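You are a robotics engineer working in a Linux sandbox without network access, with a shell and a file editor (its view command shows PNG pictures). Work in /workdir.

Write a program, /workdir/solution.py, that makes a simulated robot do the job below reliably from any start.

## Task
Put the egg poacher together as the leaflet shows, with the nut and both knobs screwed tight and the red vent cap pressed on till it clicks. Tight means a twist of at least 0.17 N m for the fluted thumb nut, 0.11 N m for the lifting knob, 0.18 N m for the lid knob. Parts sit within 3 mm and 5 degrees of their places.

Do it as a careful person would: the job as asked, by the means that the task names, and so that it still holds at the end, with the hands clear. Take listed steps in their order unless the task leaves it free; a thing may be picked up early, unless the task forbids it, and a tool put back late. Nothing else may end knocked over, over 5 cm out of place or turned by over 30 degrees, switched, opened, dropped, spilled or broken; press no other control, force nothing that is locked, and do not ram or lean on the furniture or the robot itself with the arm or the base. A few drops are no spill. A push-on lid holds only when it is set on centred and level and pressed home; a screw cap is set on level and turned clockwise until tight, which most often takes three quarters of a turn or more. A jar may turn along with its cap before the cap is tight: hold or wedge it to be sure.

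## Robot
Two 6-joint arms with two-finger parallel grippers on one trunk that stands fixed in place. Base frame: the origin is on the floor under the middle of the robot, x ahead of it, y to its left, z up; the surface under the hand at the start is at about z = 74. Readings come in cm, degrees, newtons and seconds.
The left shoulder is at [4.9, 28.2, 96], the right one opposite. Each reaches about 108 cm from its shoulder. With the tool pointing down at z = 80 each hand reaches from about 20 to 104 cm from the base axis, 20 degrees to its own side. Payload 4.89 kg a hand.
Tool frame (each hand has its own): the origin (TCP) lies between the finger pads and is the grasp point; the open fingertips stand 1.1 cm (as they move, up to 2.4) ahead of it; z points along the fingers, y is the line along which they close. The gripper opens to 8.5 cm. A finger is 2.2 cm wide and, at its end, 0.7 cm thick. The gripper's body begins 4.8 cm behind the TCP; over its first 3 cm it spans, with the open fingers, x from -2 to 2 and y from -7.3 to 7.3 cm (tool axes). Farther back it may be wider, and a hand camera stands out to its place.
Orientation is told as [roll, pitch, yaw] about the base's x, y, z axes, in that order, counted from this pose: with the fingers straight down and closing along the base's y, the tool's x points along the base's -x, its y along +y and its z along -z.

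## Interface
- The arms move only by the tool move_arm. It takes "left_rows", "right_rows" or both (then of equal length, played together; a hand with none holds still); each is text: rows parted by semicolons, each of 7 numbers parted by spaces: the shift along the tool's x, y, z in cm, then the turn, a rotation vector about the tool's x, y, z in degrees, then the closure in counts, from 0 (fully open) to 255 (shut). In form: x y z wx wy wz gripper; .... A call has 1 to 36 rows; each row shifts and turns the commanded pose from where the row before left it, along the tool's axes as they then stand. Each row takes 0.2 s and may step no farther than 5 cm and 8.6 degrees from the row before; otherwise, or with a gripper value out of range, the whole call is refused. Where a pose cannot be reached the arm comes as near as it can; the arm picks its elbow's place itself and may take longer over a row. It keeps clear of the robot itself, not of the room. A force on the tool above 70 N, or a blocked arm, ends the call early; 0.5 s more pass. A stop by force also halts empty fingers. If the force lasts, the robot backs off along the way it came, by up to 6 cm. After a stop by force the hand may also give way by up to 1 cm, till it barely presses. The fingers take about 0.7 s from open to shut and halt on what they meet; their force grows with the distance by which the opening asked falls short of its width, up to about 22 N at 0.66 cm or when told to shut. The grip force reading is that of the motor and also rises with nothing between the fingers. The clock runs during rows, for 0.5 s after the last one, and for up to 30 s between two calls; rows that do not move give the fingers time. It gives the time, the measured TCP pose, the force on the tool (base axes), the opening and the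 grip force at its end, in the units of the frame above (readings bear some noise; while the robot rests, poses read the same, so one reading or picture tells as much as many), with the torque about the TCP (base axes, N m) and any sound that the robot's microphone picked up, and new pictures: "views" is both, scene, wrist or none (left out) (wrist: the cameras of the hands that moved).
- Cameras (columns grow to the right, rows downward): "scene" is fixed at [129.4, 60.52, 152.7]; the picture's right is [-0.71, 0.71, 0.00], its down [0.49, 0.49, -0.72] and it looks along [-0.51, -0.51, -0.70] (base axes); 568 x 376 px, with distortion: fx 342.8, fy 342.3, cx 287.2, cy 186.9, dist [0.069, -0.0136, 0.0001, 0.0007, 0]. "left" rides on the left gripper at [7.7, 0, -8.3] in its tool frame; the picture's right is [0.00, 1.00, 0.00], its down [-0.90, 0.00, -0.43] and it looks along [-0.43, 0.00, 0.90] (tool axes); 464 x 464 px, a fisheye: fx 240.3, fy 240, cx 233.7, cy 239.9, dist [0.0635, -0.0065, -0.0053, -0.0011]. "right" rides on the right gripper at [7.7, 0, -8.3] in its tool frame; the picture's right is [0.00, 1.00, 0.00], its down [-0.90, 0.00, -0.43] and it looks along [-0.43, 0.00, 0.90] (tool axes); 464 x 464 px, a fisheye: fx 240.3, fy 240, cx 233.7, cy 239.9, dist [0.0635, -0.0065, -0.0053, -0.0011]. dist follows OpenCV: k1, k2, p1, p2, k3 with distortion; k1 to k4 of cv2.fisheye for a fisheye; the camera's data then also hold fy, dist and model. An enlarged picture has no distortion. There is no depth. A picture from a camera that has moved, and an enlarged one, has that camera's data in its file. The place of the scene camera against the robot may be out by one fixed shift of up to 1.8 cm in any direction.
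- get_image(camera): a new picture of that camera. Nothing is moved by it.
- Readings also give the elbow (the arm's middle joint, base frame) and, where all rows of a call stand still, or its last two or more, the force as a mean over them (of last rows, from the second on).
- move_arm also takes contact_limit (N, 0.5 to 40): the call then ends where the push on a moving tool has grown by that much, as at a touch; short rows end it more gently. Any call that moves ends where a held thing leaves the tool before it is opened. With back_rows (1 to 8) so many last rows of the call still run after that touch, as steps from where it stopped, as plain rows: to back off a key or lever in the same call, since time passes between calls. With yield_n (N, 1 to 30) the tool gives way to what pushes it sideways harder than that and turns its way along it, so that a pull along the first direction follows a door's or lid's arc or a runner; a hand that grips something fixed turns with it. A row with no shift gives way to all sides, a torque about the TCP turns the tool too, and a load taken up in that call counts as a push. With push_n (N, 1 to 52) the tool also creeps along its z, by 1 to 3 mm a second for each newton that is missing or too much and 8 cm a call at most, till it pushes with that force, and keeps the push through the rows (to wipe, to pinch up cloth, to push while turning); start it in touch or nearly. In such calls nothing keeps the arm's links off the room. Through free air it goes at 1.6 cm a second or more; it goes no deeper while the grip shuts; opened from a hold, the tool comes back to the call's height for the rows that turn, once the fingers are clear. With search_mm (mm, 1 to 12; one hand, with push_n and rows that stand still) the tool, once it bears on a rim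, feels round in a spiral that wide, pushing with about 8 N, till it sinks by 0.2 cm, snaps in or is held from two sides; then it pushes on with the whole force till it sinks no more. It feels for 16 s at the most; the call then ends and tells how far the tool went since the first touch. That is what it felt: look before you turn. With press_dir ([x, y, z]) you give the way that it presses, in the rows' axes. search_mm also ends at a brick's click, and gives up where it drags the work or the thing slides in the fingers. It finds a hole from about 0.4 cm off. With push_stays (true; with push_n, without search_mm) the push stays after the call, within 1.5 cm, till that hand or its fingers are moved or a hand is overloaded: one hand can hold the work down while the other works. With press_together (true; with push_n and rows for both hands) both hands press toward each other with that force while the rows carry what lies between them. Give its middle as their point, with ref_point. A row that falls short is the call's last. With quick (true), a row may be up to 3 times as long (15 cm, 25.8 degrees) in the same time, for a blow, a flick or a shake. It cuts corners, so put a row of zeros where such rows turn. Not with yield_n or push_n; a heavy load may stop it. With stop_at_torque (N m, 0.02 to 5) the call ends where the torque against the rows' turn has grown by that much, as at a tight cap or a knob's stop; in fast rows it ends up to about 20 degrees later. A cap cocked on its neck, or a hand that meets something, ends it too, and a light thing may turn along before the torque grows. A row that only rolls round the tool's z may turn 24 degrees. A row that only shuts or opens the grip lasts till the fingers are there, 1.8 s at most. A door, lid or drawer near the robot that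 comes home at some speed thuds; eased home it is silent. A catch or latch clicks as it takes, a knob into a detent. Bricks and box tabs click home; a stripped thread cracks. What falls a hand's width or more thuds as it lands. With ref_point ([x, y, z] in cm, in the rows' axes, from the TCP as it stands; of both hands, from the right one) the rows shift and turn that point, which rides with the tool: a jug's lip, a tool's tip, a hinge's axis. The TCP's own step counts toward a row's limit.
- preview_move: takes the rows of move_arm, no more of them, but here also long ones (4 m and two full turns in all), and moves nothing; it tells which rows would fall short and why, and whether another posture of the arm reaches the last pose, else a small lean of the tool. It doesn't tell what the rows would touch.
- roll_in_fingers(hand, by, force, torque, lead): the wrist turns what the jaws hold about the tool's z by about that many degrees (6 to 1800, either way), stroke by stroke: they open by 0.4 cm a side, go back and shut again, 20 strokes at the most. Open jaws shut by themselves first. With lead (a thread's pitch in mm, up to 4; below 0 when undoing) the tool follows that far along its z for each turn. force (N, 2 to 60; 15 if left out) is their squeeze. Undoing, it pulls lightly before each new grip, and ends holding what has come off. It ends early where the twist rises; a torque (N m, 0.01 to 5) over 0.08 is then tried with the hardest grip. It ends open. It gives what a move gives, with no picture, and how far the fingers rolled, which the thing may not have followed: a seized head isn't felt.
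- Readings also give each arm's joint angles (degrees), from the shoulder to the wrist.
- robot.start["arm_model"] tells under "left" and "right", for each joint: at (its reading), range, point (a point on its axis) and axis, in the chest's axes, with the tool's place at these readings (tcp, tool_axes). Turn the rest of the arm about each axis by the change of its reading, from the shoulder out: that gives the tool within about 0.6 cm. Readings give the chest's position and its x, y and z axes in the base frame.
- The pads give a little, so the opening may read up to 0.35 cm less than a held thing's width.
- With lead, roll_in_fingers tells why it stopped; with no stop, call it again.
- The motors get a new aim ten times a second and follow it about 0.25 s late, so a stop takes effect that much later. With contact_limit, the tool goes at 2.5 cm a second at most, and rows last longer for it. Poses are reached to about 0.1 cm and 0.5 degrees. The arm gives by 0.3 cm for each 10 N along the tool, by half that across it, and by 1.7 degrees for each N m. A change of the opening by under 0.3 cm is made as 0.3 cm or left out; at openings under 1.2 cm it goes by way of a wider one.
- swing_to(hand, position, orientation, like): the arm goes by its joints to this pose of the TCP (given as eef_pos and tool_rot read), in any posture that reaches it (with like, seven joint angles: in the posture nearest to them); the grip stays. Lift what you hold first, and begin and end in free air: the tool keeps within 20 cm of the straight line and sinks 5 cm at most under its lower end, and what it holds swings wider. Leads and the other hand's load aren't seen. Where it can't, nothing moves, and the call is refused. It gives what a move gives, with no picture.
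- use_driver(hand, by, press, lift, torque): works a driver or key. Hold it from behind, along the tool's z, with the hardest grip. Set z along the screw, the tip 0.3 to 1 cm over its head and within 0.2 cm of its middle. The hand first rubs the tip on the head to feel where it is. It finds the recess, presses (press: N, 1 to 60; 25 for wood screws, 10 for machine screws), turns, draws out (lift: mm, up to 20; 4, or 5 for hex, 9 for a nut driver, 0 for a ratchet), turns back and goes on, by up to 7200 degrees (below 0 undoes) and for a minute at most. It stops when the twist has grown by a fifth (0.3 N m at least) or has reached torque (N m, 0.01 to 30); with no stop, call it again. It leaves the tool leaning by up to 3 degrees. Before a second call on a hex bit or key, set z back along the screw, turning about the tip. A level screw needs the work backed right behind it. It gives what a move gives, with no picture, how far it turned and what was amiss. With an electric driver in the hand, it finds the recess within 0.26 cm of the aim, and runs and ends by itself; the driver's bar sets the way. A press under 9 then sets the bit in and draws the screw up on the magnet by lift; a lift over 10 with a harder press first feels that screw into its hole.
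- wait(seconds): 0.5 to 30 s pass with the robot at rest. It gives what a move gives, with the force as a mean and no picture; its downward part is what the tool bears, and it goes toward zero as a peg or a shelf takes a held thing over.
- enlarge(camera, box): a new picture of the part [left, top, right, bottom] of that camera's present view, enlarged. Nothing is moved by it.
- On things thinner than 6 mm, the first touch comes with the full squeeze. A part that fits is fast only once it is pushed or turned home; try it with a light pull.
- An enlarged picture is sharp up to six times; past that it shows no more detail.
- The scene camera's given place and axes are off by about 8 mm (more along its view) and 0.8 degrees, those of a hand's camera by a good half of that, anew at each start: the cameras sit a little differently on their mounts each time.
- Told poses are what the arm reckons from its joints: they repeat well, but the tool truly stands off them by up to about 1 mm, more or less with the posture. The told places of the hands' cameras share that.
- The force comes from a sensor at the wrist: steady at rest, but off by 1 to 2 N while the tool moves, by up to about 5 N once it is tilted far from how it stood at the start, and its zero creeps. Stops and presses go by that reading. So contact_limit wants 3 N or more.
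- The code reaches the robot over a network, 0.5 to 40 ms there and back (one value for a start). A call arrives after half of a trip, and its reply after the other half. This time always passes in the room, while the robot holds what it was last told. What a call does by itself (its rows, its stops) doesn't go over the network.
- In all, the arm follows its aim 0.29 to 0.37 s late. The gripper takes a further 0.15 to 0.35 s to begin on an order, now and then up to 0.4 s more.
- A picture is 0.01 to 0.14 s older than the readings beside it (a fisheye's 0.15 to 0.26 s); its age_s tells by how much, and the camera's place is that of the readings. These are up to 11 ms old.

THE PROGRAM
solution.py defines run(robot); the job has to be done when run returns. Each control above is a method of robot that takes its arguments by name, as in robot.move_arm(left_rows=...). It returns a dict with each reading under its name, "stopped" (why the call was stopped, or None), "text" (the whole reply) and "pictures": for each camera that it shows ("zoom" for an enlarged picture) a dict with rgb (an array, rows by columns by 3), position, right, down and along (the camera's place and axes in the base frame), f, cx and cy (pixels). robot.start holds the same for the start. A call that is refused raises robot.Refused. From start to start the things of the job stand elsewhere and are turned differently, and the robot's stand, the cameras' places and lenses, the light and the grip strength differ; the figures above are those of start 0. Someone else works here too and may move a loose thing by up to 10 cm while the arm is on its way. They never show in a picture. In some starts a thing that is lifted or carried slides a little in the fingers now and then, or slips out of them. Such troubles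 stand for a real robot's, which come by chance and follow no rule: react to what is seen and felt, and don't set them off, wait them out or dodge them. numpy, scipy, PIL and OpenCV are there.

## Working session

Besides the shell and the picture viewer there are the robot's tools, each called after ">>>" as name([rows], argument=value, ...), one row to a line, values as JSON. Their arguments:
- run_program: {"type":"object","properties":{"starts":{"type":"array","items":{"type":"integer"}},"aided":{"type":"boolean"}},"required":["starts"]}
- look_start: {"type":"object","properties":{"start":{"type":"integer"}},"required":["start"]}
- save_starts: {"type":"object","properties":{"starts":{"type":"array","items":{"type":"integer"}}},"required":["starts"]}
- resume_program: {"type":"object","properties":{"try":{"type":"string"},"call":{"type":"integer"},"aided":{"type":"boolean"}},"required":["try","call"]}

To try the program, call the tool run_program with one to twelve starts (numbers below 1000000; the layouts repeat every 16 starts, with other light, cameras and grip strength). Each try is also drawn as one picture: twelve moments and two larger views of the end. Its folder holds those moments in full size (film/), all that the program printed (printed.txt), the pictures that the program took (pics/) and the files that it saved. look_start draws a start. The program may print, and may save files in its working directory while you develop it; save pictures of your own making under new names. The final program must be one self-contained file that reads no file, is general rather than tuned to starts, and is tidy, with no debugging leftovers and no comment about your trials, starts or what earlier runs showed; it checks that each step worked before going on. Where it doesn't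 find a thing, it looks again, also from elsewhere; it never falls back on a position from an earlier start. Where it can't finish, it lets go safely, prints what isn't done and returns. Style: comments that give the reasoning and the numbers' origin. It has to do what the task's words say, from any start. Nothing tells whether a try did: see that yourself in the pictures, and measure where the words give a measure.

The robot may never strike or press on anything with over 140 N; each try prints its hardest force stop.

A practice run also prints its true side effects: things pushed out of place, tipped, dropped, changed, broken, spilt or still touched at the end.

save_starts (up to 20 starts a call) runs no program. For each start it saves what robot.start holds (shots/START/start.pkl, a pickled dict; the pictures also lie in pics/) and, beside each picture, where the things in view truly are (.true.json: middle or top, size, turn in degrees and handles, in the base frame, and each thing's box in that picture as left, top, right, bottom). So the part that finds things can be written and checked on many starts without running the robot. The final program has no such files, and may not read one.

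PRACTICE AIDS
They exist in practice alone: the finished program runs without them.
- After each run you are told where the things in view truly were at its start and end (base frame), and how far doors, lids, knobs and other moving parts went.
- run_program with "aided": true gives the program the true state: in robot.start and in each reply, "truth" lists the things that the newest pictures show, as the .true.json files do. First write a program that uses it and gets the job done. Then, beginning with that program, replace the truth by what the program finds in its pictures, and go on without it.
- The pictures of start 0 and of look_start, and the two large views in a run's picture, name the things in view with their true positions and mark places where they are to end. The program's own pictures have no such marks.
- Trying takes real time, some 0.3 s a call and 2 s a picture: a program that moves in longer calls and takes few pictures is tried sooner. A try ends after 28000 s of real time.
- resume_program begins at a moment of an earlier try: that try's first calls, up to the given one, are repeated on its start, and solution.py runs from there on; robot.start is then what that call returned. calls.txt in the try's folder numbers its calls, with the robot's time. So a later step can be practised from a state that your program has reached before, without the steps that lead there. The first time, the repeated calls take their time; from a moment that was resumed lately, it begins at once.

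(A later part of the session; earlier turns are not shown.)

```bash
cd /workdir; wc -l src/*; cat build.py; ls dev runs
```

```text
   12 src/00_head.py
   75 src/10_geom.py
  141 src/20_shape.py
  196 src/25_parts.py
  227 src/30_view.py
  120 src/35_find.py
  102 src/40_arm.py
  155 src/45_hand.py
  268 src/50_plan.py
  216 src/60_work.py
  100 src/70_fit.py
  326 src/80_job.py
 1938 total
import sys,glob
s=''.join(open(f).read() for f in sorted(glob.glob('/workdir/src/[0-9]*.py'))).rstrip()+'\n'
for f in sys.argv[1:]: s+=open('/workdir/dev/'+f+'.py').read()
open('/workdir/solution.py','w').write(s)
compile(s,'solution.py','exec')
dev:
base0.py
c1.py
e1.py
e2.py
e3.py
e4.py
e5.py
ed.py
g1.py
g2.py
g3.py
g4.py
g5.py
g6.py
g7.py
g8.py
hook.py
ih.py
lay.py
leaf.py
lf.py
lg.sh
lib.py
mont.py
mounts.pkl
resume.txt
s1.py
s2.py
s3.py
st.py
survey
sv.py
t1.py
tp.py
tr.py
truth.py
x1.py
x2.py
x3.py
x4.py
x5.py
x6.py
xl.py

runs:
002_start0
003_start0
004_start0
005_start0
006_start0
007_start0
008_start14
009_start14
010_start14
011_start14
012_start14
013_start14
014_start14
015_start16
015_start17
015_start18
015_start19
016_start19
016_start20
016_start21
016_start22
016_start23
016_start24
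016_start25
016_start26
016_start27
016_start29
016_start31
017_start28
017_start30
018_start32
018_start33
018_start34
018_start35
018_start36
018_start46
```

```bash
cd /workdir; cat src/00_head.py src/10_geom.py src/20_shape.py src/25_parts.py
```

```text
import copy
import itertools
import math
from collections import namedtuple
from functools import cached_property, lru_cache

import cv2
import numpy as np
from scipy.spatial import ConvexHull
from scipy.spatial.transform import Rotation


# ----------------------------------------------------------------------------
# Poses: 4x4 matrices in the base frame; lengths in cm, angles in degrees
# ----------------------------------------------------------------------------

# The tool's axes at roll = pitch = yaw = 0, as the interface defines them.
TOOL_DOWN = np.diag([-1.0, 1.0, -1.0, 1.0])


def shift(x=0.0, y=0.0, z=0.0):
    T = np.eye(4)
    T[:3, 3] = x, y, z
    return T


def turn(x=0.0, y=0.0, z=0.0):
    """The pose that turns by this rotation vector."""
    T = np.eye(4)
    T[:3, :3] = cv2.Rodrigues(np.radians([x, y, z]))[0]
    return T


def level(x, y, z, yaw=0.0):
    """An upright pose."""
    c, s = math.cos(math.radians(yaw)), math.sin(math.radians(yaw))
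    return np.array([[c, -s, 0, x], [s, c, 0, y], [0, 0, 1, z], [0, 0, 0, 1.0]])


def tool_pose(point, yaw, lean=0.0):
    """Fingers down; with lean they point that far toward the heading yaw."""
    return level(*point, yaw) @ turn(y=-lean) @ TOOL_DOWN


def inv(T):
    out = np.eye(4)
    out[:3, :3] = T[:3, :3].T
    out[:3, 3] = -T[:3, :3].T @ T[:3, 3]
    return out


def apply(T, points):
    return np.asarray(points, float) @ T[:3, :3].T + T[:3, 3]


def nudge(six):
    """The pose of a small shift and rotation vector."""
    return shift(*six[:3]) @ turn(*six[3:])


def six_of(T):
    return np.r_[T[:3, 3], Rotation.from_matrix(T[:3, :3]).as_rotvec(degrees=True)]


def wrap(angle, period=360.0):
    return (angle + period / 2) % period - period / 2


def yaw_of(T):
    """The heading of a part or tool, from its y axis, which a lean leaves alone."""
    return math.degrees(math.atan2(-T[0, 1], T[1, 1]))


def tilt_of(T):
    return math.degrees(math.acos(min(1.0, T[2, 2])))


def gap(A, B):
    """How far apart two poses are: (cm, degrees)."""
    d = six_of(inv(A) @ B)
    return np.linalg.norm(d[:3]), np.linalg.norm(d[3:])


def flat_gap(A, B):
    return math.hypot(A[0, 3] - B[0, 3], A[1, 3] - B[1, 3])


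# ----------------------------------------------------------------------------
# Shapes: unions of convex solids, plus crisp lines such as the rims of holes
# ----------------------------------------------------------------------------

def ring(radius, z, x=0.0, y=0.0, n=48):
    a = np.arange(n) * 2 * np.pi / n
    return np.c_[x + radius * np.cos(a), y + radius * np.sin(a), np.full(n, float(z))]


def lathe(profile, x=0.0, y=0.0, n=48):
    """The corners of a turned solid, from its (radius, height) pairs."""
    return np.vstack([ring(r, z, x, y, n) for r, z in profile])


def rod(radius, z0, z1, x=0.0, y=0.0, n=48):
    return lathe([(radius, z0), (radius, z1)], x, y, n)


def rounded(radius, z0, z1, fillet, below=0.0):
    """The profile of a rod whose upper and lower edges are rounded."""
    a = np.radians([0, 22.5, 45, 67.5, 90])
    top = zip(radius - fillet * (1 - np.cos(a)), z1 - fillet * (1 - np.sin(a)))
    foot = zip(radius - below * (1 - np.cos(a)), z0 + below * (1 - np.sin(a)))
    return [*(foot if below else [(radius, z0)]), *top]


def prism(outline, z0, z1):
    return np.array([(x, y, z) for z in (z0, z1) for x, y in outline], float)


def block(x0, x1, y0, y1, z0, z1):
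    return prism([(x0, y0), (x1, y0), (x1, y1), (x0, y1)], z0, z1)


def stud(radius, z0, z1, x=0.0):
    """A pin or a threaded stud, with its chamfer."""
    return lathe([(radius, z0), (radius, z1 - 0.12), (radius - 0.11, z1)], x, n=24)


def padded(points, profile):
    """A polygon with round corners: the profile turned about each of its points."""
    return np.vstack([lathe(profile, x, y, n=24) for x, y, *_ in points])


class Solid:
    """A convex solid: its faces' planes, and the two faces beside each edge.
    windows are level discs (x, y, z, radius) through which one sees past it."""

    def __init__(self, corners, windows=()):
        self.corners, self.windows = corners, windows
        self.middle = corners.mean(0)
        self.radius = np.linalg.norm(corners - self.middle, axis=1).max()
        hull = ConvexHull(corners)
        faces, (a, k) = hull.equations, np.nonzero(hull.neighbors >= 0)
        b = hull.neighbors[a, k]
        bend = np.einsum("ij,ij->i", faces[a, :3], faces[b, :3])
        keep = (a < b) & (bend < 0.99999)
        a, b, k = a[keep], b[keep], k[keep]
        self.ends = np.c_[hull.simplices[a, (k + 1) % 3], hull.simplices[a, (k + 2) % 3]]
        self.sides = faces[a], faces[b]
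        self.crisp = bend[keep] < 0.5          # bent by over 60 degrees
        self.planes = np.unique(faces.round(5), axis=0)

    def edges(self, eye):
        """The outline as seen from eye, and the crisp edges that face it."""
        a, b = (side[:, :3] @ eye + side[:, 3] > 0 for side in self.sides)
        return self.ends[(a != b) | (self.crisp & a)]

    def hides(self, points, eye, swell=-0.02):
        """Which lines of sight pass through the solid, grown by swell."""
        rays = eye - points
        miss = np.linalg.norm(np.cross(rays, self.middle - points), axis=1) / np.linalg.norm(rays, axis=1)
        hidden = miss < self.radius + 0.3
        for x, y, z, radius in self.windows:
            through = points + rays * ((z - points[:, 2]) / rays[:, 2])[:, None]
            hidden &= np.hypot(through[:, 0] - x, through[:, 1] - y) > radius - swell
        at_point = points[hidden] @ self.planes[:, :3].T + self.planes[:, 3] - swell
        slope = rays[hidden] @ self.planes[:, :3].T
        cross = -at_point / np.where(abs(slope) < 1e-9, 1e-9, slope)
        enter = np.where(slope <= -1e-9, cross, 0).max(1)
        leave = np.where(slope > -1e-9, cross, 1).min(1)
        hidden[hidden] = np.maximum(enter, 0) < np.minimum(leave, 1)
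        return hidden


class Shape:
    """What a camera sees of a part. Edges below floor are left out, since
    shadows and the table's reflection blur them."""

    def __init__(self, solids, lines=(), floor=0.05):
        self.solids = [s if isinstance(s, Solid) else Solid(s) for s in solids]
        self.floor = floor
        pieces = [s.corners for s in self.solids] + list(lines)
        self.corners = np.vstack(pieces)
        self.first = np.cumsum([0] + [len(p) for p in pieces])
        loops = [np.arange(a, b) for a, b in zip(self.first[len(solids):], self.first[len(solids) + 1:])]
        self.lines = [np.c_[i, np.roll(i, -1)] for i in loops]
        low, high = self.corners.min(0), self.corners.max(0)
        self.middle, self.radius = (low + high) / 2, max(high - low) / 2

    def edge_points(self, eye, spacing):
        """Points on the edges that face eye, and the edges' directions."""
        ends = np.vstack([s.edges(eye) + i for s, i in zip(self.solids, self.first)] + self.lines)
        a, b = self.corners[ends[:, 0]], self.corners[ends[:, 1]]
        length = np.linalg.norm(b - a, axis=1)
        total = np.cumsum(length)
        at = np.arange(spacing / 2, total[-1], spacing)
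        k = np.searchsorted(total, at)
        along = (b - a)[k] / length[k, None]
        points = b[k] - along * (total[k] - at)[:, None]
        return points[points[:, 2] > self.floor], along[points[:, 2] > self.floor]

    def unhidden(self, points, eye):
        seen = np.ones(len(points), bool)
        for solid in self.solids:
            seen[seen] = ~solid.hides(points[seen], eye)
        return seen


def tube(r0, r1, z0, z1, x=0.0):
    """A round obstacle: (is round, middle, middle radius, half sizes)."""
    return np.array([1, x, 0, (z0 + z1) / 2, (r0 + r1) / 2 if r0 else 0, (r1 - r0) / 2 if r0 else r1, 99, (z1 - z0) / 2]), 0


def box(x0, x1, half_width, z0, z1, yaw=0.0):
    """A square obstacle, told like a round one; yaw turns it about the part's axis."""
    return np.array([0, (x0 + x1) / 2, 0, (z0 + z1) / 2, 0, (x1 - x0) / 2, half_width, (z1 - z0) / 2]), yaw


def distance_to(body, pose, points):
    """The signed distance of each point from the obstacles that make up a body."""
    best = np.inf
    for (is_round, x, y, z, radius, *half), yaw in body:
        p = apply(inv(pose @ level(0, 0, 0, yaw)), points) - (x, y, z)
        if is_round:
            p[..., 0] = np.hypot(p[..., 0], p[..., 1]) - radius
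        out = abs(p) - half
        best = np.minimum(best, np.linalg.norm(np.maximum(out, 0), axis=-1) + np.minimum(out.max(-1), 0))
    return best


# ----------------------------------------------------------------------------
# The parts. Sizes are measured from enlarged pictures. Each part's origin lies
# on its axis at its foot; the handle's is the hole at its inner end.
# ----------------------------------------------------------------------------

FULL_OPENING = 8.52


def tip_ahead(opening):
    """How far the fingertips stand ahead of the TCP: they swing on a 5.75 cm
    link, from the stated 1.1 cm when open to 2.4 cm when shut."""
    return math.sqrt(5.75 ** 2 - (opening / 2 - 0.56) ** 2) - 3.3


# hold is the tool's pose in the part's frame; fits says that the part can be
# put in its place with this grip, and not only be moved about the table.
Grip = namedtuple("Grip", "hold width opening cost fits")
LEANS = (0, 6, -6, 12, -12, 17, -17, 22, -22, 27, -27, 32, -32, 37, -37, 44, -44, 50)
ROLLS = (0, 8, -8, 15, -15)


def grip_at(tip, heading, lean, width, fits, play=1.6, roll=0.0, cost=0.0):
    """The grip whose fingertips' middle lies at tip. Upright fingers are liked best."""
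    hold = level(*tip, heading) @ turn(y=-lean) @ turn(x=roll) @ TOOL_DOWN @ shift(z=-tip_ahead(width))
    return Grip(hold, width, min(width + play, FULL_OPENING), cost + abs(lean) / 25 + abs(roll) / 12, fits)


def pinch(floor, width, headings, fit_lean=-1, x=0.0, rolls=(0,), **more):
    """Grips on an upright piece at x, with the fingertips no lower than floor.
    Leaning fingers reach farther; their lowest corner then stays near the
    piece's axis, so that the pads still cover it."""
    grips = []
    for heading, lean, roll in itertools.product(headings, LEANS, rolls):
        a, way = math.radians(lean), math.radians(heading)
        ahead = np.sign(lean) * (1.1 * math.cos(a) - 1.1 + 0.6 * min(1, abs(lean) / 25))
        rise = 1.1 * abs(math.sin(a)) + width / 2 * abs(math.sin(math.radians(roll)))
        tip = x + ahead * math.cos(way), ahead * math.sin(way), floor + rise
        grips.append(grip_at(tip, heading, lean, width, abs(lean) <= fit_lean and not roll, roll=roll, **more))
    return grips


def tab_grips():
    """A cup goes into the pan held by the two narrow edges of its tab: between
    tab and pan wall there is no room for a finger. The pads end 0.15 cm outside
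    the tab, and can lean only away from the wall. With the camera on the outer
    side the fingers hide most of the cup."""
    grips = []
    for lean in (0, 12, 22):
        a = math.radians(lean)
        tip = 3.45 + 0.3 * math.tan(a) - 1.1 * math.cos(a), 0, 3.2 + 1.3 * math.tan(a) - 1.1 * math.sin(a)
        grips += [grip_at(tip, 0, lean, 1.8, True, 0.8), grip_at(tip, 180, -lean, 1.8, True, 0.8, cost=0.7)]
    return grips


class Kind:
    """shape is what a camera sees, body what the arms must keep clear of.
    The part looks alike after a turn by period (0: after any turn)."""

    def __init__(self, name, shape, body, period, grips=()):
        self.name, self.shape, self.body, self.period, self.grips = name, shape, body, period, grips

    @cached_property
    def marks(self):
        """What shows how the part is turned: the pieces off its axis, if it has any."""
        solids = [s for s in self.shape.solids if math.hypot(*s.middle[:2]) > 1]
        return Shape(solids, floor=self.shape.floor) if solids else self.shape

    @cached_property
    def balls(self):
        """Points that fill the part, each with its depth under the surface."""
        step = max(0.7, self.shape.radius / 6)
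        low, high = self.shape.corners.min(0), self.shape.corners.max(0)
        axes = [np.linspace(a, b, math.ceil((b - a) / step) + 1) for a, b in zip(low, high)]
        points = np.stack(np.meshgrid(*axes), -1).reshape(-1, 3)
        depth = -distance_to(self.body, np.eye(4), points)
        return np.c_[points, np.maximum(depth, 0)][depth > -0.4 * step]


ALL_ROUND = range(0, 360, 15)
FLATS = np.arange(22.5, 360, 45)        # a grip across an eight-sided piece turns it to these headings
ARMS = (90, 210, 330)                   # the trivet's arms, from the handle (leaflet, step 4)
HOLES = (45, 135, 225, 315)             # the plate's holes (steps 5 and 7)
VENT = -90                              # the lid's vent (the view from above)
HOLE_RING = 5.2
HOLE_DISCS = [(*level(0, 0, 0, a)[:2, 0] * HOLE_RING, 0.3, 3.05) for a in HOLES]
HANDLE_OUTLINE = [(-1.08, -1.1), (13, -1.39), (16.68, -0.97), (16.68, 0.97), (13, 1.39), (-1.08, 1.1)]

PAN = Kind(
    "pan",
    Shape([Solid(rod(9.4, 0, 7, n=96), [(0, 0, 7, 9.18)]), block(9.4, 15.2, -1.37, 1.37, 4.15, 4.6),
           stud(0.3, 4.6, 6.1, 11.1), stud(0.29, 4.6, 7.0, 13.6)], [ring(9.18, 7, n=96)], floor=4.2),
    [tube(9.2, 9.6, 0, 7), tube(0, 9.4, 0, 0.3), box(9.4, 15.2, 1.4, 2, 4.6), tube(0, 0.3, 4, 6.1, 11.1),
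     tube(0, 0.3, 4, 7, 13.6)], 360)
HANDLE = Kind(
    "handle",
    Shape([prism(HANDLE_OUTLINE, 0, 1.55)], [ring(r, 1.55, x, n=24) for r, x in ((0.32, 0), (0.32, 2.5), (0.38, 15.15))]),
    [box(-1.1, 16.7, 1.4, 0, 1.6)], 360,
    # It is fitted with the camera toward its inner end, where it sees the holes and the pins.
    [grip for x, width in ((1.0, 2.25), (5.0, 2.45), (7.5, 2.55), (10.0, 2.65), (13.0, 2.75)) for heading in (0, 180)
     for grip in pinch(0.3, width, [heading], 27 if heading == 0 and 4 < x < 11 else -1, x, ROLLS, cost=abs(x - 5) / 5)])
HANDLE_SEAT = shift(11.1, 0, 4.6)
# The handle hides the bracket that showed how the pan is turned, and takes its place.
HANDLED_PAN = Kind(
    "pan",
    Shape([PAN.shape.solids[0], apply(HANDLE_SEAT, HANDLE.shape.corners[:12])], [ring(9.18, 7, n=96)], floor=4.7),
    PAN.body, 360)
NUT = Kind(
    "nut",
    Shape([padded(ring(0.85, 0, n=8), rounded(0.42, 1.35, 2.52, 0.2)), rod(0.8, 0, 1.35)]),
    [tube(0, 1.27, 0, 2.5)], 45, pinch(0.8, 2.45, FLATS, 0, rolls=ROLLS))
TRIVET = Kind(
    "trivet",
    Shape([apply(turn(z=a), block(0, 9, -0.56, 0.56, 0, 0.38)) for a in ARMS]
          + [lathe([(1.42, 0), (1.42, 0.45), (0.9, 0.72)]), rod(0.9, 0.72, 3.2), stud(0.395, 3.2, 5.8)]),
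    [box(0, 9, 0.6, 0, 0.4, a) for a in ARMS] + [tube(0, 0.9, 0, 3.2), tube(0, 0.4, 0, 5.8)], 120,
    pinch(1.1, 1.8, ALL_ROUND, 22))
PLATE = Kind(
    "plate",
    Shape([Solid(rod(8.85, 0, 0.3, n=96), HOLE_DISCS), rod(1.1, 0.3, 1.82)],
          [ring(0.41, 1.82, n=24)] + [ring(r, z, x, y) for x, y, z, r in HOLE_DISCS]),
    [tube(0, 8.85, 0, 0.3), tube(0, 1.1, 0, 1.8)], 90, pinch(0.5, 2.05, FLATS, 22))
LIFTING_KNOB = Kind(
    "lifting knob",
    Shape([padded(ring(0.8, 0, n=6), rounded(0.545, 1.4, 2.52, 0.3)), rod(0.9, 0, 1.4)]),
    [tube(0, 1.35, 0, 2.5)], 60, pinch(0.8, 2.5, range(0, 360, 60), 0, rolls=ROLLS))
CUP = Kind(
    "cup",
    Shape([rod(3.4, 2.6, 2.9), padded([(x, y) for x in (3.05, 3.15) for y in (-0.74, 0.74)], rounded(0.15, 2.9, 4.8, 0.14))],
          [ring(2.7, 2.9)]),
    [tube(0, 2.4, 0, 1.3), tube(0, 3.0, 1.3, 2.6), tube(0, 3.4, 2.6, 2.9), box(2.9, 3.3, 0.9, 2.9, 4.8)], 360,
    tab_grips() + pinch(1.5, 6.8, [a for a in ALL_ROUND if abs(wrap(a, 180)) <= 45])
    + pinch(3.2, 0.4, (90, 270), x=3.1, cost=0.5) + pinch(3.1, 1.8, (0, 180), x=3.1, rolls=ROLLS, cost=0.5))
LID = Kind(
    "lid",
    Shape([Solid(rod(9.8, 0.72, 1.06, n=96), [(0, 0, 1.06, 8.7)]), rod(1.29, 3.2, 4.82), stud(0.39, 4.82, 6.9),
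           rod(0.9, 2.1, 3.02, 6.0), stud(0.4, 3.02, 4.1, 6.0)], [ring(8.7, 1.06, n=96)]),
    [tube(0, 9.8, 0, 1.1), tube(0, 7, 0, 2.3), tube(0, 4, 0, 3.1), tube(0, 1.3, 0, 4.8), tube(0, 0.4, 0, 6.9),
     tube(0, 0.9, 0, 3, 6.0), tube(0, 0.4, 0, 4.1, 6.0)], 360, pinch(3.45, 2.6, ALL_ROUND, 30))
GUARD = Kind(
    "finger guard",
    Shape([rod(2.79, 0, 0.4), rod(1.1, 0.4, 1.2)], [ring(0.44, 1.2, n=24)]),
    [tube(0, 2.8, 0, 0.4), tube(0, 1.1, 0, 1.2)], 0, pinch(0.55, 2.2, ALL_ROUND, 22))
LID_KNOB = Kind(
    "lid knob",
    Shape([lathe(rounded(1.99, 1.55, 2.98, 0.33, 0.38)), rod(1.04, 0, 1.55)]),
    [tube(0, 2, 1.5, 3), tube(0, 1.05, 0, 1.5)], 0, pinch(1.0, 4.0, ALL_ROUND, 0))
CAP = Kind(
    "vent cap",
    Shape([lathe(rounded(0.895, 0, 1.68, 0.2))]),
    [tube(0, 0.9, 0, 1.7)], 0, pinch(0.4, 1.8, ALL_ROUND, 12) + pinch(0.75, 1.8, range(0, 360, 10), rolls=ROLLS, play=1.2, cost=0.5))
# The leaflet's origin is the middle of its lower edge; it faces along x and leans back by 30 degrees.
BOARD = shift(z=0.5) @ turn(y=-30)
LEAFLET = Kind(
    "leaflet",
    Shape([apply(BOARD, block(-0.1, 0, -21, 21, 0, 29.7))]),
    [box(-19.3, 0.2, 21, 0, 0.6)], 360)


class Part:
    def __init__(self, kind, pose):
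        self.kind, self.pose = kind, pose
        self.look = kind             # what it is fitted with in pictures
        self.base = None             # the part that it sits on, once it is in its place
        self.seat = None             # and that place, in the frame of the base
        self.riders = []             # the parts that sit on it
        self.lost = False            # it has to be looked for

    @property
    def loose(self):
        return self.base is None and self.kind not in (PAN, LEAFLET)

    def move(self, pose):
        for rider in self.riders:
            rider.move(pose @ inv(self.pose) @ rider.pose)
        self.pose = pose

    def covers(self, point):
        """Whether the part stands on this spot of the table."""
        return self.distance(np.array([(*point[:2], self.pose[2, 3] + z) for z in (0.15, 1.0)])).min() < 0.3

    def distance(self, points):
        near = distance_to(self.kind.body, self.pose, points)
        if self.kind is LEAFLET:
            near = np.minimum(near, distance_to([box(-0.6, 0.1, 21, 0, 30)], self.pose @ BOARD, points))
        return near

    @property
    def middle(self):
        return apply(self.pose, self.kind.shape.middle)


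COUNTS = {PAN: 1, LID: 1, PLATE: 1, TRIVET: 1, HANDLE: 1, CUP: 4, GUARD: 1, LID_KNOB: 1, NUT: 1, LIFTING_KNOB: 1, CAP: 1}
# Until the table has been seen, the arms keep out of a block as high as the leaflet.
UNSEEN = Kind("unseen", Shape([block(22, 130, -90, 90, 0, 27)]), [box(22, 130, 90, 0, 27)], 0)
```

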